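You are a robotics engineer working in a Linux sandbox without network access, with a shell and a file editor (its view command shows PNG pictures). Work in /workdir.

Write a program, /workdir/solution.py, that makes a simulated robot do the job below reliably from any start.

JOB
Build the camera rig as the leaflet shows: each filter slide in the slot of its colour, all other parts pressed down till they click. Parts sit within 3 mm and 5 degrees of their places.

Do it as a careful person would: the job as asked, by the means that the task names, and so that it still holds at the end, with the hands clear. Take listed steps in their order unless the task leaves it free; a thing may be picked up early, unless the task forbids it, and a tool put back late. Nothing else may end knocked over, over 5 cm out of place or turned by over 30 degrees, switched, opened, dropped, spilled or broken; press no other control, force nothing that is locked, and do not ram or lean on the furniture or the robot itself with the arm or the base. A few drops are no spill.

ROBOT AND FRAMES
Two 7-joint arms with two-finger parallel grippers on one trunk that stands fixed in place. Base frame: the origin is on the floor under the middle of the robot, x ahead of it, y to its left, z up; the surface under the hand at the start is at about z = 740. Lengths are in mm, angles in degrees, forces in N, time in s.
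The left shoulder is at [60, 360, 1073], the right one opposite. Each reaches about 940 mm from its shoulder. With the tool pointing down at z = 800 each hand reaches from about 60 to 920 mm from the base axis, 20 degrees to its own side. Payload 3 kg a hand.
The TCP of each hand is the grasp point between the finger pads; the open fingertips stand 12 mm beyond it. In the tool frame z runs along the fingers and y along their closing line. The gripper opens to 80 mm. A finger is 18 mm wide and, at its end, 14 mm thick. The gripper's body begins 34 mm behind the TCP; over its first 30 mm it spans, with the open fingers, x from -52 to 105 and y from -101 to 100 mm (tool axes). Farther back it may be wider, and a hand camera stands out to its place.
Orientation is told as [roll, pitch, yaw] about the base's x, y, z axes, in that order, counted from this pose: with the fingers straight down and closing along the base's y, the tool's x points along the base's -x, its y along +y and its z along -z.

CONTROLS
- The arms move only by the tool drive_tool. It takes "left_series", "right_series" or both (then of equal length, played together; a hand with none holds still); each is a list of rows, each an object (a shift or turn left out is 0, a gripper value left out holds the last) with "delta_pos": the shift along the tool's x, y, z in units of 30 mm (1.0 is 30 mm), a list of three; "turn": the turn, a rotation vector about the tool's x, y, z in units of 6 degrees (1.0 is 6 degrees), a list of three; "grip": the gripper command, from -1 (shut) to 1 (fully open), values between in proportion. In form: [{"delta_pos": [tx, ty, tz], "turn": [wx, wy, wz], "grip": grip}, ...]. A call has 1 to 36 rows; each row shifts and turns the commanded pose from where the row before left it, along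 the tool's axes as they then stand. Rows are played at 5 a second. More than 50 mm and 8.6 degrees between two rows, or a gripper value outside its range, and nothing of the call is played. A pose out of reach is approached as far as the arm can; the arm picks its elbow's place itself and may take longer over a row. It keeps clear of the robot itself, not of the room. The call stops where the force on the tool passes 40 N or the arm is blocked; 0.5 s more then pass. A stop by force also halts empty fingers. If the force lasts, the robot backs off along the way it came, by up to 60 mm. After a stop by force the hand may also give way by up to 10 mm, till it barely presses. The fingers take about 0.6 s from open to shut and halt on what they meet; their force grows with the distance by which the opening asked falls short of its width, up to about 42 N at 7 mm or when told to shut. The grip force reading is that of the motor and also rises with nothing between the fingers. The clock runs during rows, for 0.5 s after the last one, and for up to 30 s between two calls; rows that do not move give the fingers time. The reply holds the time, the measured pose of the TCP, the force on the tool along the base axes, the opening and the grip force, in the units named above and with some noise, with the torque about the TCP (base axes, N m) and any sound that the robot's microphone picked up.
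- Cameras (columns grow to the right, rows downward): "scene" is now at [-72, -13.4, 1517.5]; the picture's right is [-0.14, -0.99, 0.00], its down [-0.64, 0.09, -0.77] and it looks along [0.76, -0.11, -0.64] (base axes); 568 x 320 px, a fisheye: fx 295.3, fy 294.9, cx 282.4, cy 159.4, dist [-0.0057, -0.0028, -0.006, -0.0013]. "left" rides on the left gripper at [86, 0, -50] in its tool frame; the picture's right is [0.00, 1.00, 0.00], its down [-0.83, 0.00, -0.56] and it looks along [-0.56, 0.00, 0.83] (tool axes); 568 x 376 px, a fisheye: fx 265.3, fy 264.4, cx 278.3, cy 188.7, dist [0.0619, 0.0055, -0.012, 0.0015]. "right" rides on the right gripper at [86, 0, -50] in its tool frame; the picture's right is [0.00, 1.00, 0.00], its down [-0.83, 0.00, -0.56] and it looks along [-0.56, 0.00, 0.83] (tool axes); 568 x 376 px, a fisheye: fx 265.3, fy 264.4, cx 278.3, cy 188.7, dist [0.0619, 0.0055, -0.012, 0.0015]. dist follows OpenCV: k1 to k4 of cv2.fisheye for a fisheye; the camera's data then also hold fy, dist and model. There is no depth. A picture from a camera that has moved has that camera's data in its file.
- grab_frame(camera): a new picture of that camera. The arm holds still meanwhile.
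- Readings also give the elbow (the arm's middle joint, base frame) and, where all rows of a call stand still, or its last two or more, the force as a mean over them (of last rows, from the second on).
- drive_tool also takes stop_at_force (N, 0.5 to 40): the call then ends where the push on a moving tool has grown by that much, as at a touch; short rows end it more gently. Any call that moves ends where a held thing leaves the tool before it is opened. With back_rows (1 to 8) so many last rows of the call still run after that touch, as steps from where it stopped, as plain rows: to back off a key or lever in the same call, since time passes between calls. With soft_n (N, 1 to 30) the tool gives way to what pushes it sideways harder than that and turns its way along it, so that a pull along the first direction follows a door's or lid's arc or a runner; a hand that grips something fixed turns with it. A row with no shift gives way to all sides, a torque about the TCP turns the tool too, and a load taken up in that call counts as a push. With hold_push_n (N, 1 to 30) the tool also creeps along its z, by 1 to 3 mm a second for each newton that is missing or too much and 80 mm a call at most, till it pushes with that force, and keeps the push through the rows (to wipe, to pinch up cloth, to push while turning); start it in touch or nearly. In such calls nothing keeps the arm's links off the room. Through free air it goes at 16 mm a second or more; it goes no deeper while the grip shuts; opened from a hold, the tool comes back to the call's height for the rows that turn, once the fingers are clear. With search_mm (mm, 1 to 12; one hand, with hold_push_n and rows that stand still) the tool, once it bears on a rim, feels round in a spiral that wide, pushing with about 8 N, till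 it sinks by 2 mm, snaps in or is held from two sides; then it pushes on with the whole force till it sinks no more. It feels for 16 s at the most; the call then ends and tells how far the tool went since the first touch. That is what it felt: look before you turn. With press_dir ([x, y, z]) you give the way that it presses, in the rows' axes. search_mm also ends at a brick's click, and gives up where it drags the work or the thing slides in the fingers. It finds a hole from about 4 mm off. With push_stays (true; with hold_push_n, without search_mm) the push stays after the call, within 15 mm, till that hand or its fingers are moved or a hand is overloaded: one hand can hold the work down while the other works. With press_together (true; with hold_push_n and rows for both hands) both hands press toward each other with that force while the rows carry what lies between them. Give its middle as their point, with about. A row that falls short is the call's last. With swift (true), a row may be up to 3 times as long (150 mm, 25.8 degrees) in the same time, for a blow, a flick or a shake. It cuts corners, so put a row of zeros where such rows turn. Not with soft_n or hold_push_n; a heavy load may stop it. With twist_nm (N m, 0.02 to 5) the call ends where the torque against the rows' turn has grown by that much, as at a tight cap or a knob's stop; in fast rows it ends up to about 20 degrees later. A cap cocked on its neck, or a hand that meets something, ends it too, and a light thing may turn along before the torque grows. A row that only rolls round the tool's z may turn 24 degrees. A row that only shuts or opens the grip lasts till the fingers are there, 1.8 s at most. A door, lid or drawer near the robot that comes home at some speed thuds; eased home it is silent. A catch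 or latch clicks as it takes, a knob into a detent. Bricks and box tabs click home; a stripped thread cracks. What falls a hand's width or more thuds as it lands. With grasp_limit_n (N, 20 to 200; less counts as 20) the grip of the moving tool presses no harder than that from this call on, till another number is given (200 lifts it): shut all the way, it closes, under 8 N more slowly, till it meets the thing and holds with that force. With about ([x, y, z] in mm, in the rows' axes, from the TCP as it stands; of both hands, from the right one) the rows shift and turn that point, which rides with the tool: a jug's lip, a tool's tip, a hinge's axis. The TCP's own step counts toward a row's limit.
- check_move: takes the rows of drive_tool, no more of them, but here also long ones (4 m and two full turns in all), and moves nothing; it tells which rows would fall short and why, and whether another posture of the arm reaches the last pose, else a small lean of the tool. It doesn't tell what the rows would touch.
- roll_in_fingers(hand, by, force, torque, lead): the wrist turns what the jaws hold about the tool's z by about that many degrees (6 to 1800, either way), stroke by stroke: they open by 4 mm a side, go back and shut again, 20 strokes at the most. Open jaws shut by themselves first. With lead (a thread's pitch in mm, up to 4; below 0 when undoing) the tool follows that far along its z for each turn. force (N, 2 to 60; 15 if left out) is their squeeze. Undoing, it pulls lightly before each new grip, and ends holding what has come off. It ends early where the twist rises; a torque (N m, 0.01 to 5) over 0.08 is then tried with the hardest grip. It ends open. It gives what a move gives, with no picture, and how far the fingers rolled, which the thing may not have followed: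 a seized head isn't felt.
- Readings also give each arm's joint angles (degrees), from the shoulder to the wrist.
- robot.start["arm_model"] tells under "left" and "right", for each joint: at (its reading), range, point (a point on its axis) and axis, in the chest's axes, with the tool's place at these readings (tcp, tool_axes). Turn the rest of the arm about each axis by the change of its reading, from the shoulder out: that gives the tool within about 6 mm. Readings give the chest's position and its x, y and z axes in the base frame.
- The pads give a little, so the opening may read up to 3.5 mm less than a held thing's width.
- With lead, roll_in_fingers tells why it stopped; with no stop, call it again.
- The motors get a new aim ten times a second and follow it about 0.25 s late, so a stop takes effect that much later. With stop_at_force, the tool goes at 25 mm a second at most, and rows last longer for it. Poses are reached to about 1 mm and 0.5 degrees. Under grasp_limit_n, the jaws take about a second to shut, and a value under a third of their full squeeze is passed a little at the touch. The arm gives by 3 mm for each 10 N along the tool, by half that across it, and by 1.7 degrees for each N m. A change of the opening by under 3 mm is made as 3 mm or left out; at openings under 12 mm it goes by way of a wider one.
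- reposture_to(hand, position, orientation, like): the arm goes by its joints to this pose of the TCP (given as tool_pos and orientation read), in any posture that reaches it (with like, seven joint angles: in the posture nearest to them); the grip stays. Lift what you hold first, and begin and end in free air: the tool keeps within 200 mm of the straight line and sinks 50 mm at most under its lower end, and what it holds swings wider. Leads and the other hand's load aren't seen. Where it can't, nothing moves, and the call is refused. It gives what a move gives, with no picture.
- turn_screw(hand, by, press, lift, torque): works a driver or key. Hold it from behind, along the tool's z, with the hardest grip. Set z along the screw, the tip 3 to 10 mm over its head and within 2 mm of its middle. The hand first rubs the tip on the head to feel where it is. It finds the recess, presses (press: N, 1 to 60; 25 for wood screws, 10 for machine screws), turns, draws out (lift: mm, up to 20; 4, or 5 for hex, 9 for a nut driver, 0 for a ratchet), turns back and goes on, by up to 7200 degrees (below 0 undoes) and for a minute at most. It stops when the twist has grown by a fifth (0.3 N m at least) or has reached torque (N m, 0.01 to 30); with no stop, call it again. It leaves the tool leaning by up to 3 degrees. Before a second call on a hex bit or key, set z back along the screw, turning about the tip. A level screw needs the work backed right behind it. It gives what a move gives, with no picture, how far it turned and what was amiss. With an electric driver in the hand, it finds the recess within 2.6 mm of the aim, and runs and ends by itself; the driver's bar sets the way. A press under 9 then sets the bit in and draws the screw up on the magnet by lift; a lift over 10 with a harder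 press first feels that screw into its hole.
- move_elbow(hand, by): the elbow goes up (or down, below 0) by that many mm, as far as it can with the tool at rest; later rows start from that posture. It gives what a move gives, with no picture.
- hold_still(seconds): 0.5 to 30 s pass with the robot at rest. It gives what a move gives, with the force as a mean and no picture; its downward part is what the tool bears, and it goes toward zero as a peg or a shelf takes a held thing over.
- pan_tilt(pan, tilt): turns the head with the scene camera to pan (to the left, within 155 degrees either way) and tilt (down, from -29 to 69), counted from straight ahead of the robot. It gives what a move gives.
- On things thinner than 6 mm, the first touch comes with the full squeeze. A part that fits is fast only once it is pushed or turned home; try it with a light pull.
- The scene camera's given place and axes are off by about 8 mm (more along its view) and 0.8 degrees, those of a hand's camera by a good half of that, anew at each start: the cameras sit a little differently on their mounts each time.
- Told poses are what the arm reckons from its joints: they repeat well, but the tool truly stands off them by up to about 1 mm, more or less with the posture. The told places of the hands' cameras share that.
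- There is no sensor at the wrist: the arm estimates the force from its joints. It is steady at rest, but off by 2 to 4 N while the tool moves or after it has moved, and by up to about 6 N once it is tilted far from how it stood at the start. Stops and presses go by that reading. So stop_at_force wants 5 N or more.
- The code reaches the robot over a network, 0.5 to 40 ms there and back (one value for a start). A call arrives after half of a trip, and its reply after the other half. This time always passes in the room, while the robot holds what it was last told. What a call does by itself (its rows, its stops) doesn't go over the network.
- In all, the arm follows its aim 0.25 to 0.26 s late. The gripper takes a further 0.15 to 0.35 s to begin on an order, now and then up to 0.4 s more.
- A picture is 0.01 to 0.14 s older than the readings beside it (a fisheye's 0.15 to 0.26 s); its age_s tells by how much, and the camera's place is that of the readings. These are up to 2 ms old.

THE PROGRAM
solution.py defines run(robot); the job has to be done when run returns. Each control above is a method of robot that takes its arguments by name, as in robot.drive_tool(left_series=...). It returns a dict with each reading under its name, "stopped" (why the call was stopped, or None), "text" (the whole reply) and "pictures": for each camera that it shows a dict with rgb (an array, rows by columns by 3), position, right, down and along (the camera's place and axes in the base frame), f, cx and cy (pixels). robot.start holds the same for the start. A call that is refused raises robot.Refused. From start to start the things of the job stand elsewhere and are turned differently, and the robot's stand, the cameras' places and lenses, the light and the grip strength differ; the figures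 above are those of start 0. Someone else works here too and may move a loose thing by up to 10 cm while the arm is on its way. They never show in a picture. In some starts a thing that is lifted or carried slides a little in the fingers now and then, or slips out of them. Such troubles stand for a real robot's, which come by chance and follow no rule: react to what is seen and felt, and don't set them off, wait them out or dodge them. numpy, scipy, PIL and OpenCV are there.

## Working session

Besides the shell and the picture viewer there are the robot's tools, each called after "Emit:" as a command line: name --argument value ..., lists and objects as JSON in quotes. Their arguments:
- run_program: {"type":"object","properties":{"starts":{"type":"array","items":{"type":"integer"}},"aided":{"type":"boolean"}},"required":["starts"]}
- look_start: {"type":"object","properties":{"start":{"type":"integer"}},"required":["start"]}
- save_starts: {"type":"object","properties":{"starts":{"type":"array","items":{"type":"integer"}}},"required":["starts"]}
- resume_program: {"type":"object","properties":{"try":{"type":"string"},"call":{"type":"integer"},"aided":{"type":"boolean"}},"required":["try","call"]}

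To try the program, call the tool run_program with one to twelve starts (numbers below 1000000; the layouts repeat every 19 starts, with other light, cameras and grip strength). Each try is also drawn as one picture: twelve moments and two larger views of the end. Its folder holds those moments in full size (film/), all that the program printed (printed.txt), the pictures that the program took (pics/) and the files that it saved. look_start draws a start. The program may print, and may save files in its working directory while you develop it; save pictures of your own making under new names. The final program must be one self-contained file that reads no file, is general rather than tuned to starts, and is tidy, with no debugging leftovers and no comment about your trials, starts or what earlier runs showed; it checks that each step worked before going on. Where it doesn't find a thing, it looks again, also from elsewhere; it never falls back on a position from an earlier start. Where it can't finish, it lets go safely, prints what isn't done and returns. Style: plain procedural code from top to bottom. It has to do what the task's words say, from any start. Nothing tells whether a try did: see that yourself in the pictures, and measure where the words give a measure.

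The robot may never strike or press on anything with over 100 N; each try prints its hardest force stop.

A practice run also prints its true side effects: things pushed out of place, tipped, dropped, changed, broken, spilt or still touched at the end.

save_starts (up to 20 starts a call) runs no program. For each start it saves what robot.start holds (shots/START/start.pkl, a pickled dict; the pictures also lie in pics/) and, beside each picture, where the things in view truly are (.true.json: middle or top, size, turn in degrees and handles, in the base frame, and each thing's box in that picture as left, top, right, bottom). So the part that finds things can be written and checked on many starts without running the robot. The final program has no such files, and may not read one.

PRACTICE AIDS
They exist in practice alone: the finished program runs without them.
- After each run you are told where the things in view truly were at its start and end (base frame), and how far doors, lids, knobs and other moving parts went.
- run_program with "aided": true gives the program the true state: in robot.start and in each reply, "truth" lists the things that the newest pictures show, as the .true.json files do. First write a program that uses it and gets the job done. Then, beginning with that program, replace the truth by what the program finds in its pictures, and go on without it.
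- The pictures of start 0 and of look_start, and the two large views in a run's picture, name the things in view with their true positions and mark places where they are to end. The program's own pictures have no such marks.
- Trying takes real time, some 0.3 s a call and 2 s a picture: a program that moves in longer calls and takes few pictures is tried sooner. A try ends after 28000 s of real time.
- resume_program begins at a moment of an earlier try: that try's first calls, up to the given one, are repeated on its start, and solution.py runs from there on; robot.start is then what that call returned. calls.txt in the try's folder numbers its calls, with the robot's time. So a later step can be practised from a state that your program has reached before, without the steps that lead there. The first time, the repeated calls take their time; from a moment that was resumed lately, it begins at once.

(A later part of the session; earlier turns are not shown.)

```bash
cd /workdir; ls; ls src dev; wc -l src/*; cat src/a_head.py src/b_solids.py src/c_things.py
```

```text
__pycache__
dev
pics
runs
shots
solution.py
src
src_v14
src_v17
start0
dev:
a.png
a1.png
a2.png
alt
b.png
ba.pkl
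ba.py
c.png
cam.py
common.py
dims.py
ed.py
exp1.py
exp2.py
exp3.py
exp4.py
fit_battery.png
fit_blue.png
fit_camera.png
fit_handle.png
fit_holder.png
fit_matte.png
fit_monitor.png
fit_orange.png
fit_stand.png
hook.py
kin0.py
lay.py
leafA.jpg
leafB.jpg
load.py
m0.png
m1.png
maps.png
matte.jpg
mk.sh
mont.py
mv.py
ortho.py
presses.py
replay.py
sift_ba.py
supports.py
t1.py
t2.py
t3.py
t4.py
t5.py
tab.py
tcol.py
tleaf.py
tmap.py
tplan.py
truefit.pkl
tsurvey.py

src:
a_head.py
b_solids.py
c_things.py
d_arms.py
e_vision.py
f_finding.py
g_planning.py
h_actions.py
i_run.py
   93 src/a_head.py
  140 src/b_solids.py
  193 src/c_things.py
  258 src/d_arms.py
  230 src/e_vision.py
  222 src/f_finding.py
  195 src/g_planning.py
  256 src/h_actions.py
   81 src/i_run.py
 1668 total
"""Builds the camera rig of the leaflet with two arms.

Every thing is a small solid model that is found in the hand cameras' pictures and fitted to
their edges. A part is picked up, passed to the other hand where it has to be turned, measured
in the fingers, set into its socket and pressed home. Lengths are in mm, angles in degrees.
"""
import functools
import itertools
from types import SimpleNamespace as Record

import cv2
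import numpy as np
from numpy.lib.stride_tricks import sliding_window_view
from scipy.linalg import block_diag
from scipy.spatial import ConvexHull, cKDTree
from scipy.spatial.transform import Rotation

X, Y, Z = np.eye(3)
HANDS = ("left", "right")
OTHER = {"left": "right", "right": "left"}
RANDOM = np.random.default_rng(0)
WORLD = Record()


class Setback(Exception):
    """A step did not work; the hands are clear and the step may be tried again."""


class NoWay(Setback):
    """An arm cannot get to a posture."""


def altered(record, **changes):
    return Record(**{**vars(record), **changes})


# ---------------------------------------------------------------- poses

def unit(v):
    v = np.asarray(v, float)
    return v / np.maximum(np.linalg.norm(v, axis=-1, keepdims=True), 1e-9)


def turn(vector):
    """Rotation matrix of a rotation vector."""
    return Rotation.from_rotvec(vector, degrees=True).as_matrix()


def turn_of(rotation):
    return Rotation.from_matrix(rotation).as_rotvec(degrees=True)


def pose(position=(0, 0, 0), rotation=np.eye(3)):
    position, rotation = np.asarray(position, float), np.asarray(rotation, float)
    out = np.zeros(np.broadcast_shapes(position.shape[:-1], rotation.shape[:-2]) + (4, 4))
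    out[..., :3, :3], out[..., :3, 3], out[..., 3, 3] = rotation, position, 1
    return out


def inverse(frame):
    return np.linalg.inv(frame)


def carry(frame, points):
    """Points given in a frame, told in that frame's parent."""
    moved = points @ np.swapaxes(frame[..., :3, :3], -1, -2)
    return moved + (frame[:3, 3] if frame.ndim == 2 else frame[..., None, :3, 3])


def raised(frame, height):
    return pose(Z * height) @ frame


def backed(tool, distance):
    """A tool's pose drawn back along its fingers."""
    return tool @ pose(-Z * distance)


def nudge(frame, step, pivot):
    """The frame shifted by step[:3] and turned by step[3:] about the pivot."""
    return pose(pivot + step[:3], turn(step[3:])) @ pose(-pivot) @ frame


def middle_of(thing):
    return carry(thing.frame, thing.model.middle)


def apart(a, b, point=np.zeros(3)):
    """Distance at a point and angle between two poses of one thing."""
    return (np.linalg.norm(carry(a, point) - carry(b, point)),
            np.linalg.norm(turn_of(a[:3, :3].T @ b[:3, :3])))


# ---------------------------------------------------------------- solid models

# Colours of upturned faces, relative to the table's.
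BLACK, GREY, LIGHT_GREY = (.22, .22, .23), (.4, .41, .45), (.53, .56, .6)
SILVER, PAPER, WOOD = (1.05, 1.07, 1.1), (1.0, 1.0, 1.0), (.66, .45, .32)
RED, GREEN, ORANGE, BLUE, NAVY = (.9, .26, .25), (.35, .85, .45), (1.2, .68, .32), (.4, .65, 1.2), (.18, .24, .36)


def loft(near, far, colour, radius=0.0):
    """The convex solid between two polygons, its edges rounded by the radius."""
    near, far, n = np.array(near, float), np.array(far, float), len(near)
    corners = np.vstack([near, far])
    normals = np.vstack([np.cross(np.roll(near, -1, 0) - near, far - near),
                         np.cross(near[1] - near[0], near[2] - near[1]),
                         np.cross(far[1] - far[0], far[2] - far[1])])
    anchors = np.vstack([near, near[:1], far[:1]])
    normals = unit(normals) * np.sign(((anchors - corners.mean(0)) * normals).sum(1))[:, None]
    edges = []
    for i in range(n):
        j = (i + 1) % n
        edges += [(i, j, i, n), (n + i, n + j, i, n + 1), (j, n + j, i, j)]
    return Record(corners=corners, normals=normals, offsets=(normals * anchors).sum(1),
                  edges=edges, colour=colour, radius=radius)


def box(x0, x1, half, z0, z1, colour, radius=0.0, y=0.0):
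    """A box that reaches by half to either side of y."""
    outline = [(x0, y - half), (x1, y - half), (x1, y + half), (x0, y + half)]
    return [loft([(*p, z0) for p in outline], [(*p, z1) for p in outline], colour, radius)]


def rim(x0, x1, half, z0, z1, wall, colour):
    """Four walls round a pocket."""
    return (box(x0, x0 + wall, half, z0, z1, colour) + box(x1 - wall, x1, half, z0, z1, colour)
            + box(x0 + wall, x1 - wall, wall / 2, z0, z1, colour, y=half - wall / 2)
            + box(x0 + wall, x1 - wall, wall / 2, z0, z1, colour, y=wall / 2 - half))


def window(x0, x1, half, z0, z1, side, low, high, colour):
    """An upright frame with bars of these widths."""
    return (box(x0, x1, half, z0, z0 + low, colour) + box(x0, x1, half, z1 - high, z1, colour)
            + box(x0, x1, side / 2, z0 + low, z1 - high, colour, y=half - side / 2)
            + box(x0, x1, side / 2, z0 + low, z1 - high, colour, y=side / 2 - half))


def rod(axis, start, end, middle, size, colour, sides=12, radius=0.0):
    """A round bar along an axis; middle holds its two other coordinates."""
    angles = np.arange(sides) * 2 * np.pi / sides
    ring = middle + size * 2 / (1 + np.cos(np.pi / sides)) * np.c_[np.cos(angles), np.sin(angles)]
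    return [loft(np.insert(ring, axis, start, 1), np.insert(ring, axis, end, 1), colour, radius)]


def hood(x0, x1, back, front, wall, colour):
    """Four flaring walls between two rectangles, each given as (half, bottom, top)."""
    def outline(x, half, z0, z1, inset):
        half, z0, z1 = half - inset, z0 + inset, z1 - inset
        return np.array([(x, -half, z0), (x, half, z0), (x, half, z1), (x, -half, z1)])

    ends = [(outline(x, *size, 0), outline(x, *size, wall)) for x, size in ((x0, back), (x1, front))]
    return [loft(*[[out[i - 1], out[i], inn[i], inn[i - 1]] for out, inn in ends], colour)
            for i in range(4)]


def placed(solids, frame):
    """The solids moved to a pose."""
    return [loft(*np.split(carry(frame, s.corners), 2), s.colour, s.radius) for s in solids]


def gap(model, points):
    """Distance (a lower bound, negative inside) from points to each solid of a model."""
    return np.maximum.reduceat(points @ model.normals.T - model.offsets, model.first, axis=-1)


def model_of(solids, spacing=3.0):
    """The solids' planes, with sample points along their edges and over their skin."""
    counts = [len(s.normals) for s in solids]
    corners = np.vstack([s.corners for s in solids])
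    middle = (corners.min(0) + corners.max(0)) / 2
    model = Record(
        solids=solids, corners=corners, middle=middle, size=np.linalg.norm(corners - middle, axis=1).max(),
        normals=np.vstack([s.normals for s in solids]), offsets=np.hstack([s.offsets for s in solids]),
        first=np.cumsum([0] + counts[:-1]), colours=np.repeat([s.colour for s in solids], counts, axis=0))
    rows, skin = [], []
    for index, solid in enumerate(solids):
        for i, j, one, two in solid.edges:
            a, b = solid.corners[i], solid.corners[j]
            length = np.linalg.norm(b - a)
            free = length - 2 * min(solid.radius + 0.5, length / 2)
            n = max(1, round(free / spacing))
            for share in 0.5 + (np.arange(n) - (n - 1) / 2) * free / n / length if length > 1 else ():
                rows.append([*(a + (b - a) * share), *(b - a) / length, *solid.normals[one],
                             *solid.normals[two], solid.radius, index])
        low, high = solid.corners.min(0), solid.corners.max(0)
        axes = [np.linspace(l, h, int((h - l) / spacing / 2.5) + 2) for l, h in zip(low, high)]
        grid = np.stack(np.meshgrid(*axes), -1).reshape(-1, 3)
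        depth = (grid @ solid.normals.T - solid.offsets).max(1)
        points = np.vstack([solid.corners, grid[(depth < 0.01) & (depth > -spacing)],
                            *[row[:3] for row in rows if row[13] == index]])
        core = np.clip(points, low + solid.radius, high - solid.radius)
        skin.append(core + (points - core) / np.maximum(np.linalg.norm(points - core, axis=1, keepdims=True)
                                                        / (solid.radius + 1e-9), 1))
    rows = np.array(rows)
    edge, model.along, model.sides = rows[:, :3], rows[:, 3:6], rows[:, 6:12].reshape(-1, 2, 3)
    model.radius, model.owner = rows[:, 12:13], rows[:, 13].astype(int)
    one, two = model.sides[:, 0], model.sides[:, 1]
    cosine = (one * two).sum(1, keepdims=True)
    model.core = edge - model.radius * (one + two) / (1 + cosine)
    probes = np.stack([edge + 0.05 * a - 0.3 * unit(b - cosine * a) for a, b in ((one, two), (two, one))], 1)
    model.buried = gap(model, probes).min(-1) < 0
    skin = np.vstack(skin)
    model.skin = skin[np.unique(np.round(skin / spacing / 1.5), axis=0, return_index=True)[1]]
    return model


def cast(model, frame, origin, rays, skip=None):
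    """Depth and colour where rays first meet a placed model; skip names a solid for each ray."""
    depth, colour = np.full(len(rays), np.inf), np.zeros((len(rays), 3))
    origin, local = carry(inverse(frame), origin), rays @ frame[:3, :3]
    ahead = local @ (model.middle - origin)
    near = np.flatnonzero((np.sum((model.middle - origin) ** 2) - ahead ** 2 < model.size ** 2)
                          & (ahead > -model.size))
    if len(near):
        slope = (model.normals @ local[near].T + 1e-9).astype(np.float32)
        reach = (model.offsets - model.normals @ origin).astype(np.float32)[:, None] / slope
        entries, exits = np.where(slope < 0, reach, -np.inf), np.where(slope < 0, np.inf, reach)
        entry = np.maximum.reduceat(entries, model.first)
        entry[(entry > np.minimum.reduceat(exits, model.first)) | (entry < 0)] = np.inf
        if skip is not None:
            entry[skip[near], np.arange(len(near))] = np.inf
        depth[near] = first = entry.min(0)
        own = np.arange(len(slope))[:, None] >= model.first[entry.argmin(0)]
        face = (own & (entries == first)).argmax(0)
        colour[near] = shade(model.colours[face], model.normals[face] @ frame[2, :3])
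    return depth, colour


def shade(colours, upward):
    return colours * np.maximum(0.56 + 0.44 * upward[:, None], 0.4)




# ---------------------------------------------------------------- the things
# A part's frame has its origin under the middle of its foot and, once built in, the stand's axes.

def stand_solids():
    solids = (box(-150, 150, 58, 0, 14, GREY, 3) + box(-60, 40, 42, 14, 42, GREY, 2)
              + box(89, 133, 42, 15, 35, GREY, 1.5) + box(-127, -77, 42, 15, 35, GREY, 1.5)
              + rim(-54, 34, 26, 42, 48, 3.4, SILVER) + rim(90.5, 133.5, 34, 35, 41, 3.4, SILVER)
              + rim(-124, -80, 30, 35, 49, 3.4, BLACK))
    for y in (-30, 30):
        solids += rod(0, -144, 147, (y, 25), 7.3, SILVER)
    for x in (-102, 112):
        solids += rod(1, -51, -42, (x, 25), 6.8, RED)
    return solids


def camera_solids():
    return (box(-40, 40, 22, 0, 7, SILVER) + box(-50, 40, 28, 7, 71, LIGHT_GREY, 4)
            + rim(-37, 27, 17.6, 71, 76.5, 3.4, SILVER) + rod(0, 40, 44, (0, 39), 25, SILVER, 20)
            + rod(0, 44, 54, (0, 39), 24.5, BLACK, 20) + rod(0, 54, 100, (0, 39), 26, BLACK, 20, 2)
            + box(-13, 30, 28.1, 28.6, 48.4, BLACK) + rod(1, -28.1, 28.1, (-30, 41), 6.3, RED))


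def battery_solids():
    return (box(-18, 18, 26, 0, 2.5, BLACK) + box(-17.8, 17.8, 25.8, 2.5, 69.6, BLACK, 1)
            + box(-15.5, 15.5, 25.9, 56, 66, GREEN))


def matte_solids():
    solids = (box(-17.5, 17.5, 30, 0, 7, SILVER) + box(-18.5, 18.5, 46, 7, 12, BLACK)
              + hood(18.5, 36.4, (45.2, 12, 89), (58.2, 9, 89), 3, BLACK))
    for x0, x1 in ((-18.5, -14.5), (-4.7, 4.7), (14.5, 18.5)):
        solids += window(x0, x1, 46, 12, 89, 14, 5.5, 11, BLACK)
    for y in (-44, 44):
        solids += (box(-18.5, 18.5, 2, 12, 89, BLACK, y=y) + box(-16.2, -3, 2.2, 57, 89.2, ORANGE, y=y)
                   + box(3, 16.2, 2.2, 57, 89.2, BLUE, y=y))
    return solids


def slide_solids(colour):
    glass = tuple(0.55 * np.array(colour) + 0.65)
    return (window(-3, 3, 40, 0, 71.3, 7.5, 7.5, 7.5, colour) + box(-0.8, 0.8, 32.5, 7.5, 63.8, glass)
            + box(-3, 3, 13.7, 71.3, 98, colour))


def handle_solids():
    return (box(-28, 28, 14, 0, 6, SILVER) + box(5, 25.5, 10, 6, 26, BLACK, 1)
            + box(4.2, 41.8, 16.8, 26, 44, BLACK, 1) + rim(4.2, 41.8, 16.8, 44, 49, 3, SILVER)
            + box(-52, 4.2, 11, 26, 43.4, WOOD, 5))


def monitor_solids():
    return (box(-15, 15, 13, 0, 6, SILVER) + box(-8, 8, 5.6, 6, 13, BLACK)
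            + box(-46, 46, 8, 13, 71, BLACK, 3.5) + box(-42, 42, 0.1, 17, 67, NAVY, y=-8))


def holder_solids():
    return (box(-42, 42, 50, 0, 4.5, GREY) + rim(-31.3, -16.7, 44.5, 4.5, 21, 3.4, GREY)
            + rim(16.7, 31.3, 44.5, 4.5, 21, 3.4, GREY))


def leaflet_solids():
    """The two large dark pictures at the leaflet's foot, by which it is known."""
    prints = box(12, 189, 0.2, 18, 87, GREY) + box(-138, -56, 0.2, 25, 64, GREY)
    return placed(prints, pose([0, -100, 0], turn(-30 * X)))


def easel_solids():
    return [loft(*[[(x, -100, 0), (x, 100, 0), (x, 57, 270)] for x in (-212, 212)], PAPER)]


def pinches(points, axis, width, toward, fan, firm=False, cost=0):
    """Places to pinch along an axis, coming from within fan of toward; firm ones serve to press home."""
    return [Record(point=point, axis=unit(axis), width=width, toward=unit(toward), fan=fan, firm=firm, cost=cost)
            for point in points]


def camera_pinches():
    found = (pinches([(x, 0, 58) for x in (-27, -15, 0, 15)], Y, 56, -Z, 45, True)
             + pinches([(-35, 0, 39)], Y, 56, X, 75) + pinches([(0, 0, 20)], Y, 56, Z, 45))
    for x, cost in ((56, 1.5), (66, 1.5), (86, 4)):
        found += pinches([(x, 0, 39)], Z, 52, -Y, 180, cost=cost) + pinches([(x, 0, 39)], Y, 52, -Z, 180, cost=cost)
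    for side, (x, lean) in itertools.product((-1, 1), ((40, 0), (42.5, 0.27), (42.5, -0.27))):
        found += pinches([(x, 14 * side, 35.5)], Z, 71, (-lean, -side, 0), 0, cost=abs(lean))
    return found


def battery_pinches():
    return (pinches([(x, 0, 56) for x in (-5, 0, 5)], Y, 52, -Z, 60, True)
            + pinches([(0, 0, 56)], X, 36, -Z, 60, True)
            + pinches([(0, 0, 14), (0, 0, 35)], Y, 52, Z, 135)
            + pinches([(0, y, z) for y in (-12, 12) for z in (14, 56)], X, 36, Z, 180)
            + pinches([(0, y, 34.8) for y in (-12, 12)], Z, 69.6, Y, 180, cost=2))


def matte_pinches():
    found = (pinches([(9, y, 88) for y in (-14, 0, 14)], X, 55, -Z, 30, True)
             + pinches([(35, y, 87.5) for y in (-30, 0, 30)], Z, 3, -X, 60)
             + pinches([(35, y, 10.7) for y in (-30, 0, 30)], (3, 0, 18), 3, (-18, 0, 3), 60)
             + pinches([(-10, 0, 83.5)], Z, 11, X, 45) + pinches([(-10, 0, 8.7)], Z, 17.5, X, 45))
    for side in (-1, 1):
        found += (pinches([(-10, 39 * side, 48)], Y, 14, X, 45)
                  + pinches([(35, 55.7 * side, z) for z in (35, 62)], (-13, 18 * side, 0), 2.5, (-18, -13 * side, 0), 60))
    return found


def slide_pinches():
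    return (pinches([(0, 0, 94)], Y, 27.4, -Z, 60, True) + pinches([(0, 0, 88)], Y, 27.4, Z, 120)
            + pinches([(0, -27, 35.6), (0, 27, 35.6)], Z, 71.3, X, 180, cost=1))


def handle_pinches():
    return (pinches([(-12, 0, 37), (-18, 0, 37)], Y, 22, -Z, 45, True) + pinches([(18, 0, 38)], Y, 33.6, -Z, 45, True)
            + pinches([(-25, 0, 35), (-41, 0, 35)], Y, 22, Z, 180) + pinches([(26, 0, 36)], Y, 33.6, Z, 135)
            + pinches([(-41, y, 34.7) for y in (-2, 2)], Z, 17.4, Y, 180)
            + pinches([(16, y, 24.5) for y in (-8, 8)], Z, 49, Y, 180) + pinches([(0, 0, 3)], X, 56, Z, 135, cost=1.5)
            + pinches([(23, 20.5, 52.7)], X, 37.6, -Y - Z, 15, cost=5)
            + pinches([(23, -20.5, 52.7)], X, 37.6, Y - Z, 15, cost=5))


def monitor_pinches():
    return (pinches([(x, 0, 58) for x in (-10, 0, 10)], Y, 16, -Z, 45, True)
            + pinches([(-33, 0, 42), (33, 0, 42)], Y, 16, Z, 180)
            + pinches([(x, y, 42) for x in (-34, 34) for y in (-5, 5)], Z, 58, Y, 180)
            + pinches([(0, 0, -1)], X, 30, Z, 135, cost=2))


def rests_of(model, heart, twin):
    """The poses, over a table's origin, in which a model can lie."""
    hull, found = ConvexHull(model.corners), []
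    for down in hull.equations[:, :3]:
        height = model.corners @ down
        tilt = Rotation.align_vectors([-Z], [down])[0].as_matrix()
        feet = (model.corners[height > height.max() - 0.3] - heart) @ tilt.T
        margin = -ConvexHull(feet[:, :2], qhull_options="QJ").equations[:, 2].max()
        found.append((margin, down, pose([*-(tilt @ model.middle)[:2], height.max()], tilt)))
    rests, downs = [], []
    for margin, down, rest in sorted(found, key=lambda entry: -entry[0]):
        if margin > 2.5 and all(down @ other < 0.97 for other in downs):
            rests.append(rest)
            downs += [down, down * [-1, -1, 1]] if twin else [down]
    return rests


def thing_of(name, solids, sites=(), seat=None, depth=0, twin=False, spacing=3.0, sure=1.25):
    """A part has a seat on the stand, in a socket of this depth; a twin looks the same turned half round.

    A match that scores more than sure counts as the thing.
    """
    model = model_of(solids, spacing)
    heart = np.average([s.corners.mean(0) for s in solids], axis=0,
                       weights=[ConvexHull(s.corners).volume for s in solids])
    return Record(name=name, model=model, heart=heart, sites=sites, seat=seat and pose(seat), depth=depth,
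                  twin=twin, sure=sure, rests=rests_of(model, heart, twin) if seat else [pose()],
                  frame=None, built=False, grasps=None, slide=name.endswith("slide"), telling=np.ones(4, np.float32))


def make_things():
    """The stand, the leaflet, the slides' holder, and the parts in the leaflet's order."""
    parts = [
        thing_of("camera", camera_solids(), camera_pinches(), (-10, 0, 43), 5),
        thing_of("battery", battery_solids(), battery_pinches(), (-102, 0, 35), 14, twin=True),
        thing_of("matte box", matte_solids(), matte_pinches(), (112.2, 0, 34.3), 6.5),
        thing_of("blue slide", slide_solids(BLUE), slide_pinches(), (121.7, 0, 47), 77, twin=True, sure=0.95),
        thing_of("orange slide", slide_solids(ORANGE), slide_pinches(), (102.7, 0, 47), 77, twin=True, sure=0.95),
        thing_of("handle", handle_solids(), handle_pinches(), (-15, 0, 114), 5.5),
        thing_of("monitor", monitor_solids(), monitor_pinches(), (8, 0, 158), 5)]
    for index, part in enumerate(parts):
        part.earlier = parts[:index]
        if part.slide:
            part.rests = [part.rests[0], pose([0, 0, 4.5])]
            part.telling = np.float32([0, 1, 0, 0] if "orange" in part.name else [0, 0, 1, 0])
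    return (thing_of("stand", stand_solids(), spacing=4.0, sure=1.0), thing_of("leaflet", leaflet_solids(), sure=1.0),
            thing_of("holder", holder_solids(), twin=True, sure=1.05), parts)


@functools.lru_cache(maxsize=None)
def gripper_of(opening, swept=True):
    """The gripper in the tool's frame; swept, it is a little fuller and covers the way that it retreats."""
    def outline(x, y0, y1, z):
        return [(-x, y0, z), (x, y0, z), (x, y1, z), (-x, y1, z)]

    solids, inner, back = [], opening / 2, -200 if swept else -86
    for side in (-1, 1):
        solids += box(-9, 9, 7, -7, 12, BLACK, y=side * (inner + 7))
        solids.append(loft(outline(9.5, side * inner, side * (inner + 17), -7),
                           outline(12, side * (inner if swept else inner + 10), side * (inner + 34), -34), SILVER))
    solids.append(loft(outline(21 + 3 * swept, -103, 103, -34), outline(31 + 3 * swept, -106, 106, -70), PAPER))
    solids += (box(-35, 35, 107, -170, -70, PAPER) + box(-58, -25, 20, back, -43, BLACK)
               + box(70, 118, 16, back, -42, BLACK) + box(25, 70, 10, back - 16, -68, BLACK)
               + box(-50, 50, 50, -230, -112, PAPER))
    return model_of(solids, 5.0)
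```

```bash
cd /workdir; cat src/d_arms.py src/e_vision.py
```

```text
# ---------------------------------------------------------------- the arms

SHOULDERS = {"left": np.array([60, 360, 1073.0]), "right": np.array([60, -360, 1073.0])}
SIGNS = {"left": np.array([-1, 1, -1, 1, -1, 1, -1.0]), "right": np.ones(7)}
LOWEST = np.array([-164, -99, -164, 22, -164, -33, -209.0])
HIGHEST = np.array([164, 99, 164, 174, 164, 179, 119.0])
UPPER_ARM, FOREARM, WRIST = np.array([82.5, 0, 316]), np.array([-82.5, 0, 384]), np.array([-88, 0, 207.0])
DOWNWARD = np.diag([-1.0, 1, -1])
LENS = np.array([86.0, 0, -50])

# Balls (x, y, z, radius) that cover the upper arm, the elbow, the forearm, the wrist and the hand.
BALLS = [np.array(balls, float) for balls in (
    [(0, 0, 130, 75), (20, 0, 230, 70)],
    [(0, -50, 0, 62), (0, 50, 0, 62), (-82, 0, 90, 65)],
    [(0, 0, -210, 62), (0, -45, -150, 58), (0, 45, -150, 58), (0, -70, -75, 48), (0, 70, -75, 48),
     (0, -75, 0, 55), (0, 0, 0, 58), (0, 75, 0, 55)],
    [(-88, 0, -30, 55), (-88, 0, 30, 52)],
    [(0, -65, -140, 42), (0, 65, -130, 42), (0, 0, -135, 50), (0, -72, -72, 48), (0, -24, -72, 44),
     (0, 24, -72, 44), (0, 72, -72, 48), (94, 0, -68, 30), (-40, 0, -65, 28), (55, 0, -88, 18),
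     (0, -46, -12, 26), (0, 46, -12, 26), (0, -16, -10, 24), (0, 16, -10, 24)])]
RADII = np.vstack(BALLS)[:, 3]
ARM_BALLS = len(RADII) - len(BALLS[-1])


def about(axis, angles):
    """Rotation matrices about a unit axis by an array of angles in radians."""
    cross = np.cross(np.eye(3), axis)
    angles = np.asarray(angles)[..., None, None]
    return np.eye(3) + np.sin(angles) * cross + (1 - np.cos(angles)) * (cross @ cross)


def links(hand, joints):
    """Poses of the upper arm, the elbow, the forearm, the wrist and the tool."""
    a = np.moveaxis(np.radians(joints * SIGNS[hand]), -1, 0)
    upper = pose(SHOULDERS[hand], about(Z, a[0]) @ about(Y, a[1]) @ about(Z, a[2]))
    elbow = upper @ pose(UPPER_ARM, about(Y, a[3]))
    forearm = elbow @ pose(FOREARM, about(Z, a[4]))
    wrist = forearm @ pose(rotation=about(Y, a[5]))
    return upper, elbow, forearm, wrist, wrist @ pose(WRIST, about(Z, a[6]))


def balls_of(hand, joints):
    return np.concatenate([carry(frame, balls[:, :3]) for frame, balls in zip(links(hand, joints), BALLS)], -2)


def arm_of(hand, joints=None):
    """Centre and radius of each ball of an arm, as it stands or in all the given postures."""
    centres = balls_of(hand, joints_of(hand) if joints is None else joints)
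    return np.c_[centres.reshape(-1, 3), np.resize(RADII, centres.size // 3)]


def postures(hand, tool):
    """Joint angles that put the tool at a pose: all branches, for a sweep of the last joint."""
    last = np.radians(np.arange(LOWEST[6] + 8, HIGHEST[6] - 7, 3.0)) * SIGNS[hand][6]
    wrist = tool[:3, :3] @ about(Z, -last)
    reach = tool[:3, 3] - wrist @ WRIST - SHOULDERS[hand]
    cosine = (((reach ** 2).sum(1) - UPPER_ARM @ UPPER_ARM - FOREARM @ FOREARM)
              / (2 * np.linalg.norm(UPPER_ARM) * np.linalg.norm(FOREARM)))
    found = []
    with np.errstate(invalid="ignore"):
        bend = np.arccos(cosine) + np.arctan2(*UPPER_ARM[::2]) - np.arctan2(*FOREARM[::2])
        inner, outer = about(Y, -bend) @ UPPER_ARM + FOREARM, np.einsum("nij,ni->nj", wrist, reach)
        for side in (1, -1):
            nod = side * np.arccos(inner[:, 2] / np.hypot(*outer.T[::2])) - np.arctan2(*outer.T[::2])
            nod = (nod + 2) % (2 * np.pi) - 2
            turned = np.einsum("nij,nj->ni", about(Y, nod), outer)
            twist = np.angle((inner[:, 0] + 1j * inner[:, 1]) * (turned[:, 0] - 1j * turned[:, 1]))
            upper = wrist @ about(Y, -nod) @ about(Z, -twist) @ about(Y, -bend)
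            for lean in (1, -1):
                found.append(np.c_[np.arctan2(lean * upper[:, 1, 2], lean * upper[:, 0, 2]),
                                   lean * np.arccos(upper[:, 2, 2]),
                                   np.arctan2(lean * upper[:, 2, 1], -lean * upper[:, 2, 0]), bend, twist, nod, last])
    joints = np.degrees(np.vstack(found)) * SIGNS[hand]
    return joints[((joints > LOWEST + 7) & (joints < HIGHEST - 7)).all(1)]


def strain(hand, joints):
    """How awkward postures are: near a joint's end, or with the elbow low, far back or inward."""
    ends = np.maximum(1 - np.minimum(joints - LOWEST, HIGHEST - joints) / 35, 0)
    elbow = links(hand, joints)[1][..., :3, 3] - SHOULDERS[hand]
    inward = -elbow[..., 1] * np.sign(SHOULDERS[hand][1])
    return (3 * (ends ** 2).sum(-1) + ((330 - elbow[..., 2]) / 250) ** 2 + (joints[..., 0] / 120) ** 2
            + (np.maximum(inward - 130, 0) / 100) ** 2 + (np.minimum(elbow[..., 0], 0) / 100) ** 2)


def tool_of(hand):
    rotation = Rotation.from_euler("xyz", WORLD.state[hand + "_orientation"], degrees=True)
    return pose(WORLD.state[hand + "_tool_pos"], rotation.as_matrix() @ DOWNWARD)


def joints_of(hand):
    return np.array(WORLD.state[hand + "_joint angles"], float)


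def width_of(hand):
    return WORLD.state[hand + "_grip_width"]


def bearing_of(hand, point):
    """The direction in which a point lies from a shoulder."""
    return np.degrees(np.arctan2(*(point - SHOULDERS[hand])[1::-1]))


def others(*left_out):
    """Model and pose of each thing whose place is known."""
    return [(thing.model, thing.frame) for thing in WORLD.things
            if thing.frame is not None and all(thing is not one for one in left_out)]


def skin_of(scene):
    return cKDTree(np.vstack([[-1000 * Z]] + [carry(frame, model.skin) for model, frame in scene]))


def obstacles(*left_out):
    """Points on the skin of those things."""
    return skin_of(others(*left_out))


def obstacles_in_turn(part):
    """The obstacles as they stand when this part's turn has come."""
    return skin_of(others(part, *part.earlier)
                   + [(one.model, WORLD.stand.frame @ one.seat) for one in part.earlier if not one.built])


def arm_room(centres, radii, things, other_arm=None):
    """Least distance of each set of balls from the things and from the other arm's balls."""
    room = things.query(centres, distance_upper_bound=200)[0]
    if other_arm is not None:
        room = np.minimum(room, (np.linalg.norm(centres[..., None, :] - other_arm[:, :3], axis=-1)
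                                 - other_arm[:, 3]).min(-1))
    return (room - radii).min(-1)


def hand_room(tool, opening, things):
    """Least distance of the gripper from the things and the table."""
    gripper = gripper_of(round(opening))
    near = things.data[things.query_ball_point(carry(tool, -Z * 70), 190)]
    return min(gap(gripper, carry(inverse(tool), near)).min(initial=50),
               carry(tool, gripper.corners)[:, 2].min() - WORLD.table + 1.2)


def stance(hand, track, things, other_arm=None):
    """Cost and postures of the easiest way to follow a short track of tool poses, or None."""
    chain, cost = [], 0
    for tool in track:
        joints = postures(hand, tool)
        if not len(joints):
            return None
        if chain:
            change = np.abs(chain[-1][:, None] - joints).max(2)
            joints, cost = joints[change.argmin(1)], cost + np.maximum(change.min(1) - 22, 0) / 6
        chain.append(joints)
    chain = np.stack(chain, 1)
    cost = cost + strain(hand, chain).max(1) + np.abs(chain[:, 0] - joints_of(hand)).max(1) / 250
    best = np.argsort(cost)[:12]
    centres = balls_of(hand, chain[best])[..., :ARM_BALLS, :]
    room = np.minimum(arm_room(centres, RADII[:ARM_BALLS], things, other_arm),
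                      (centres[..., 2] - RADII[:ARM_BALLS]).min(-1) - WORLD.table).min(1)
    cost = np.where(room > 15, cost[best] + np.maximum(45 - room, 0) / 20, np.inf)
    return Record(cost=cost.min(), joints=chain[best[cost.argmin()]]) if cost.min() < 9 else None


def free_way(hand, goal, first_trial):
    """Postures through which an arm and its load come to the goal posture clear of everything."""
    start, part = joints_of(hand), WORLD.held[hand]
    things, other_arm = obstacles(part), arm_of(OTHER[hand])
    load = np.zeros((0, 3))
    if part:
        skin = part.model.skin
        load = carry(inverse(part.grasp.tool), skin[np.unique(np.round(skin / 25), axis=0, return_index=True)[1]])
    radii = np.r_[RADII, np.full(len(load), 12)]

    def room(joints):
        """Room from things and from the table; and for a load, from where it would be lost if it fell."""
        loaded = carry(links(hand, joints)[-1], load)
        centres = np.concatenate([balls_of(hand, joints), loaded], -2)
        columns = [arm_room(centres, radii, things, other_arm), (centres[..., 2] - radii).min(-1) - WORLD.table - 70]
        if part:
            middle = loaded.mean(1)
            columns += [inland(middle) - 70, WORLD.table + 350 - middle[:, 2],
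                        770 - np.linalg.norm(middle[:, :2] - SHOULDERS[hand][:2], axis=1)]
        return np.stack(columns, 1)

    at_start, at_goal = np.minimum(room(np.array([start, goal])) - 4, 35)
    share = np.linspace(0, 1, 49)[:, None]
    needed = np.minimum(np.minimum(at_start + 80 * share, at_goal + 80 * (1 - share)), 35)
    for trial in range(first_trial, 400):
        detour = RANDOM.normal(size=7) * np.array([15, 15, 15, 20, 20, 20, 8]) * min(trial / 40, 2)
        knots = [0, 1] if trial == 0 else [0, 0.5, 1] if trial % 2 else [0, 0.17, 0.83, 1]
        way = np.array([start + (goal - start) * knot + detour * (0 < knot < 1) for knot in knots])
        way[1:-1] = np.clip(way[1:-1], LOWEST + 10, HIGHEST - 10)
        if (room(np.stack([np.interp(share[:, 0], knots, angles) for angles in way.T], 1)) >= needed).all():
            return [joints for a, b in zip(way, way[1:])
                    for joints in np.linspace(a, b, int(np.abs(b - a).max() / 55) + 2)[1:]]
    raise NoWay(f"the {hand} arm finds no free way")


def call(method, **arguments):
    """One call to the robot; notes readings, clicks and where held parts are, and tells why it was stopped."""
    WORLD.state = getattr(WORLD.robot, method)(**arguments)
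    WORLD.clicks += any(line.startswith("heard") and ("snap" in line or "click" in line)
                        for line in WORLD.state["text"].splitlines())
    for hand, part in WORLD.held.items():
        if part and (width_of(hand) < 0.5 or "left the tool" in (WORLD.state["stopped"] or "")):
            WORLD.held[hand], part.frame = None, None
            raise Setback(f"the {part.name} has left the fingers")
        if part:
            part.frame = tool_of(hand) @ inverse(part.grasp.tool)
    return WORLD.state["stopped"]


def travel(hand, goal):
    """Goes through free air to a posture; by a wider way if the robot refuses one."""
    for first_trial in (0, 20, 40, 60):
        if np.abs(goal - joints_of(hand)).max() < 4:
            return
        try:
            for joints in free_way(hand, goal, first_trial):
                tool = links(hand, joints)[-1]
                angles = Rotation.from_matrix(tool[:3, :3] @ DOWNWARD).as_euler("xyz", degrees=True)
                if call("reposture_to", hand=hand, position=tool[:3, 3].tolist(), orientation=angles.tolist(),
                        like=joints.tolist()):
                    raise Setback(f"the {hand} arm was stopped on its way")
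            return
        except WORLD.robot.Refused:
            continue
    raise NoWay(f"the {hand} arm is refused its way")


def drive(hand, target, pace=25, pause=0, **options):
    """Goes straight to a pose, by pace a row, and waits there for some rows; tells why it was stopped."""
    start = tool_of(hand)
    shift, twist = target[:3, 3] - start[:3, 3], turn_of(start[:3, :3].T @ target[:3, :3])
    count = min(int(max(np.linalg.norm(shift) / pace, np.linalg.norm(twist) / 5)) + 1, 30)
    rows = [{"delta_pos": (shift @ start[:3, :3] @ turn(twist * i / count) / count / 30).tolist(),
             "turn": (twist / count / 6).tolist()} for i in range(count)]
    return call("drive_tool", **{hand + "_series": rows + [{}] * pause}, **options)


def shift(hand, step):
    """Shifts the commanded pose a little and waits; gives the force on the tool."""
    row = {"delta_pos": (step @ tool_of(hand)[:3, :3] / 30).tolist()}
    call("drive_tool", **{hand + "_series": [row, {}, {}]})
    return np.array(WORLD.state[hand + "_contact_force"])


def set_grip(hand, opening):
    call("drive_tool", **{hand + "_series": [{"grip": float(opening / 40 - 1)}, {}, {}]})


def park(hand):
    """Takes an arm out of the way, high up on its own side."""
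    tool = pose([430, SHOULDERS[hand][1] * 1.3, WORLD.table + 380], DOWNWARD)
    if apart(tool_of(hand), tool)[0] > 30:
        joints = postures(hand, tool)
        travel(hand, joints[(strain(hand, joints) + np.abs(joints - joints_of(hand)).max(1) / 250).argmin()])
# ---------------------------------------------------------------- pictures

def project(view, points):
    """Pixels of points in a fisheye view."""
    local = (points - view.frame[:3, 3]) @ view.frame[:3, :3]
    side = np.hypot(local[..., 0], local[..., 1]) + 1e-9
    angle = np.arctan2(side, local[..., 2])
    bent = angle * np.polyval(view.bend, np.minimum(angle, 1.3) ** 2)
    return local[..., :2] * (bent / side)[..., None] * view.focal + view.centre


def rays_of(view, pixels):
    flat = (pixels - view.centre) / view.focal
    angle = bent = np.linalg.norm(flat, axis=-1, keepdims=True) + 1e-9
    for _ in range(5):
        angle = bent / np.polyval(view.bend, angle ** 2)
    return np.concatenate([flat / bent * np.sin(angle), np.cos(angle)], -1) @ view.frame[:3, :3].T


def sample(image, pixels):
    """Values of an image at a two-dimensional array of pixels; zero outside it."""
    return cv2.remap(image, pixels.astype(np.float32), None, cv2.INTER_LINEAR)


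def looks_of(colours):
    """How dark, orange, blue and green colours are; all about zero for the bare table."""
    level = colours.mean(-1, keepdims=True)
    hues = colours @ np.array([[0.71, -0.71, -0.41], [0, 0, 0.82], [-0.71, 0.71, -0.41]]) / (level + 0.15)
    return np.concatenate([np.clip((0.78 - level) / 0.42, 0, 1), np.clip((hues - 0.1) / 0.25, 0, 1.4)],
                          -1).astype(np.float32)


def lighting(rgb, valid):
    """The colour that the lit table has across a picture: a smooth fit to its bright pixels."""
    down, right = np.indices(valid.shape) / 250 - np.reshape(valid.shape, (2, 1, 1)) / 500
    terms = np.dstack([np.ones(valid.shape), down, right, down ** 2, down * right, right ** 2])
    pixels, basis = rgb[valid][::11], terms[valid][::11]
    level = np.log(pixels.min(1) + 1)
    weights = np.r_[np.percentile(level, 82), np.zeros(5)]
    for _ in range(3):
        lit = np.abs(level - basis @ weights - 0.02) < 0.15
        weights = np.linalg.solve(basis[lit].T @ basis[lit] + np.diag([1e-3] + [40] * 5), basis[lit].T @ level[lit])
    return (np.exp(terms @ weights)[..., None] * np.median(pixels[lit] / np.exp(basis[lit] @ weights)[:, None], 0))


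def robot_mask(view, hand, shape):
    """Pixels that show the grippers or the other arm."""
    rays = rays_of(view, np.indices((shape[1] // 4, shape[0] // 4)).T.reshape(-1, 2) * 4 + 1.5)
    eye = view.frame[:3, 3]
    grippers = [(gripper_of(round(width_of(one)), False), tool_of(one)) for one in HANDS]
    hidden = np.isfinite(render(grippers, eye, rays)[0])
    centres = balls_of(OTHER[hand], joints_of(OTHER[hand]))[:ARM_BALLS] - eye
    ahead = np.maximum(rays @ centres.T, 0)
    hidden |= ((centres ** 2).sum(1) - ahead ** 2 < RADII[:ARM_BALLS] ** 2).any(1)
    hidden = cv2.dilate(hidden.reshape(shape[0] // 4, -1).astype(np.uint8), np.ones((3, 3)))
    return cv2.resize(hidden, shape[::-1], interpolation=cv2.INTER_NEAREST) > 0


def view_of(picture, hand):
    """A picture with its camera's pose, scaled so that the lit table is about 1 in each colour."""
    rgb = np.asarray(picture["rgb"], np.float32)
    axes = np.array([picture["right"], picture["down"], picture["along"]]).T
    view = Record(hand=hand, told=pose(carry(tool_of(hand), LENS), Rotation.from_matrix(axes).as_matrix()),
                  focal=np.array([picture["f"], picture["fy"]]), centre=np.array([picture["cx"], picture["cy"]]),
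                  bend=np.r_[picture["dist"][::-1], 1])
    remount(view)
    rows, columns = np.indices(rgb.shape[:2])
    valid = np.hypot(columns - view.centre[0], rows - view.centre[1]) < 1.08 * view.focal[0]
    valid[:2] = valid[-2:] = valid[:, :2] = valid[:, -2:] = False
    valid &= ~robot_mask(view, hand, rgb.shape[:2])
    view.valid = valid.astype(np.float32)
    view.smooth = cv2.GaussianBlur(np.float32(rgb / np.maximum(lighting(rgb, valid), 20)), (0, 0), 0.7)
    view.looks = looks_of(view.smooth) * view.valid[..., None]
    return view


def remount(view):
    """Corrects a view's pose by how its camera sits on the hand."""
    offset = WORLD.mounts[view.hand]
    view.frame = view.told @ pose(offset[:3], turn(offset[3:]))


def look(hand):
    return view_of(WORLD.robot.grab_frame(camera=hand)["pictures"][hand], hand)


def render(scene, origin, rays):
    """Depth and colour along rays into a list of (model, pose); the table's colour where none is met."""
    depth, colour = np.full(len(rays), np.inf), np.ones((len(rays), 3))
    for model, frame in scene:
        hit, paint = cast(model, frame, origin, rays)
        nearer = hit < depth
        depth[nearer], colour[nearer] = hit[nearer], paint[nearer]
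    return depth, colour


def visible_edges(model, frame, view, scene):
    """Points on the edges that the view should show, with the colour step across each."""
    eye, rotation = view.frame[:3, 3], frame[:3, :3]
    sight = unit(model.core - carry(inverse(frame), eye))
    facing = (model.sides * sight[:, None]).sum(2) < 0
    shown = facing & ~model.buried
    kept = np.flatnonzero(shown.any(1))
    first = shown[kept].argmax(1)
    near, far = model.sides[kept, first], model.sides[kept, 1 - first]
    crease, outline = shown[kept].all(1), ~facing[kept].all(1)
    across = unit(np.cross(model.along[kept], sight[kept]))
    across *= np.sign((across * (far - near * (far * near).sum(1, keepdims=True))).sum(1, keepdims=True))
    points = carry(frame, model.core[kept] + model.radius[kept] * np.where(outline[:, None], across, unit(near + far)))
    across, owner = across @ rotation.T, model.owner[kept]
    distance = np.linalg.norm(points - eye, axis=1)
    rays = unit(points + 0.001 * distance[:, None] * across - eye)
    depth, beyond = cast(model, frame, eye, rays, owner)
    other_depth, other_colour = render(scene, eye, rays)
    beyond = np.where((other_depth <= depth)[:, None], other_colour, beyond)
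    own = model.colours[model.first[owner]]
    inside = shade(own, near @ rotation[2])
    beyond = np.where(crease[:, None], shade(own, far @ rotation[2]), beyond)
    contrast = np.linalg.norm(beyond - inside, axis=1) / np.linalg.norm(beyond + inside, axis=1)
    pixels = project(view, points)
    tangent = project(view, points + model.along[kept] @ rotation.T) - pixels
    normal = unit(tangent[:, ::-1] * [1, -1])
    normal *= np.sign((normal * (project(view, points + across) - pixels)).sum(1, keepdims=True))
    good = (np.minimum(depth, other_depth) > distance - 1.0) & (contrast > 0.11) & (points[:, 2] > WORLD.table - 3)
    if good.any():
        good &= sample(view.valid, pixels[None])[0] > 0.99
    weight = np.minimum(contrast / 0.45, 1) * np.minimum(np.linalg.norm(tangent, axis=1) / 1.2, 1)
    return Record(points=points[good], pixels=pixels[good], normal=normal[good],
                  step=unit(beyond - inside)[good], weight=weight[good], contrast=contrast[good])


def edge_peaks(view, edges, reach):
    """Along each edge's normal, how strongly and exactly where the picture steps as expected."""
    steps = np.arange(-reach - 2, reach + 3)
    profile = sample(view.smooth, edges.pixels[:, None] + steps[:, None] * edges.normal[:, None])
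    level = np.linalg.norm(profile[:, 1:-1], axis=2)[:, 1:-1] + 0.25
    slope = ((profile[:, 2:] - profile[:, :-2]) * edges.step[:, None]).sum(2)
    before, here, after = slope[:, :-2], slope[:, 1:-1], slope[:, 2:]
    strength = np.clip(here / level / (0.45 * edges.contrast[:, None]) - 0.2, 0, 1) * (here >= before) * (here > after)
    return strength, steps[2:-2] + np.clip(0.5 * (after - before) / np.maximum(2 * here - before - after, 1e-6), -0.5, 0.5)


def edge_motion(view, edges, pivot):
    """Pixels that each edge moves along its normal for each mm and degree about the pivot."""
    shift = np.stack([((project(view, edges.points + 0.1 * axis) - edges.pixels) * edges.normal).sum(1) / 0.1
                      for axis in (X, Y, Z)], 1)
    return np.hstack([shift, np.radians(np.cross(edges.points - pivot, shift))])


def nearest_peak(strength, place, shift, width):
    """For each edge, the offset to its best peak near the shift and how well that one fits."""
    offset = place - shift[:, None]
    quality = strength / (1 + (offset / width) ** 2) ** 2
    best = quality.argmax(1)
    rows = np.arange(len(best))
    return offset[rows, best], quality[rows, best]


def edge_terms(model, frame, view, scene, pivot, reach):
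    """For the edges in a view: peaks, motion with the thing, motion with the camera, and weights."""
    edges = visible_edges(model, frame, view, scene)
    if not len(edges.points):
        return [np.zeros((0, n)) for n in (2 * reach + 1, 2 * reach + 1, 6, 6)] + [np.zeros(0)]
    with_camera = -edge_motion(view, edges, view.frame[:3, 3]) @ np.kron(np.eye(2), view.frame[:3, :3])
    return [*edge_peaks(view, edges, reach), edge_motion(view, edges, pivot), with_camera, edges.weight]


def leeway(shift, twist, axes=np.eye(3)):
    """Columns of the errors to be expected in a pose, along and about these axes."""
    return np.kron(np.eye(2), axes) * np.r_[shift, twist]


def best_step(strength, place, motion, weight, errors):
    """Among random steps within the leeway, the one that brings most edges near to peaks."""
    reach = strength.shape[1] // 2
    field = (strength[:, None] / (1 + ((np.arange(-reach, reach + 1)[:, None] - place[:, None]) / 2) ** 2)).max(2)
    field = np.pad(field * weight[:, None], ((0, 0), (1, 1)))
    best = np.zeros((1, 6))
    for scale in (1, 0.4, 0.15):
        trials = np.vstack([best, best[RANDOM.integers(len(best), size=600)] + scale * RANDOM.normal(size=(600, 6))])
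        shifts = np.clip(np.rint(trials @ errors.T @ motion.T).astype(int) + reach + 1, 0, 2 * reach + 2)
        score = field[np.arange(len(field)), shifts].sum(1) - 0.3 * (trials ** 2).sum(1)
        best = trials[np.argsort(-score)[:6]]
    return errors @ best[0]


def fit(thing, frame, views, errors, pivot=None):
    """The pose near a given one that puts a thing's edges on those in the views, and the share found."""
    scene, prior, total = others(thing), np.linalg.inv(errors @ errors.T), np.zeros(6)
    pivot = carry(frame, thing.model.middle) if pivot is None else pivot
    for reach, widths in ((18, (2.5, 2)), (6, (2, 1.5, 1.2)), (4, (1, 1))):
        terms = [edge_terms(thing.model, frame, view, scene, pivot + total[:3], reach) for view in views]
        strength, place, motion, _, weight = map(np.concatenate, zip(*terms))
        if weight.sum() < 12:
            return frame, 0.0
        step = best_step(strength, place, motion, weight, errors) if reach > 10 else np.zeros(6)
        for width in np.repeat(widths, 3):
            offset, quality = nearest_peak(strength, place, motion @ step, width)
            pull = motion.T * quality * weight * 0.5
            step += np.linalg.solve(pull @ motion + prior, pull @ offset - prior @ (total + step))
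        frame, total = nudge(frame, step, pivot + total[:3]), total + step
    return frame, quality @ weight / weight.sum()


def calibrate(things, views, errors, stages):
    """Finds how the cameras sit on the hands together with the poses of things, each within its errors."""
    prior = block_diag(*[np.linalg.inv(one @ one.T) for one in errors])
    total = np.zeros(len(prior))
    for reach, width in stages:
        normal, pulls = prior.copy(), -prior @ total
        for (index, thing), view in itertools.product(enumerate(things, 2), views):
            strength, place, motion, with_camera, weight = edge_terms(
                thing.model, thing.frame, view, others(thing), middle_of(thing), reach)
            shift = np.zeros(len(weight))
            if reach > 10 and weight.sum() > 30:
                shift = motion @ best_step(strength, place, motion, weight, leeway([6, 6, 6], [0.5, 0.5, 1]))
            offset, quality = nearest_peak(strength, place, shift, width)
            columns = np.r_[np.arange(6) + 6 * HANDS.index(view.hand), np.arange(6) + 6 * index]
            motion = np.c_[with_camera, motion]
            pull = motion.T * quality * weight * 0.2
            normal[np.ix_(columns, columns)] += pull @ motion
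            pulls[columns] += pull @ (offset + shift)
        steps = np.linalg.solve(normal, pulls).reshape(-1, 6)
        total += steps.ravel()
        for hand, step in zip(HANDS, steps):
            WORLD.mounts[hand] = WORLD.mounts[hand] + step
        for thing, step in zip(things, steps[2:]):
            thing.frame = nudge(thing.frame, step, middle_of(thing))
        for view in views:
            remount(view)
```

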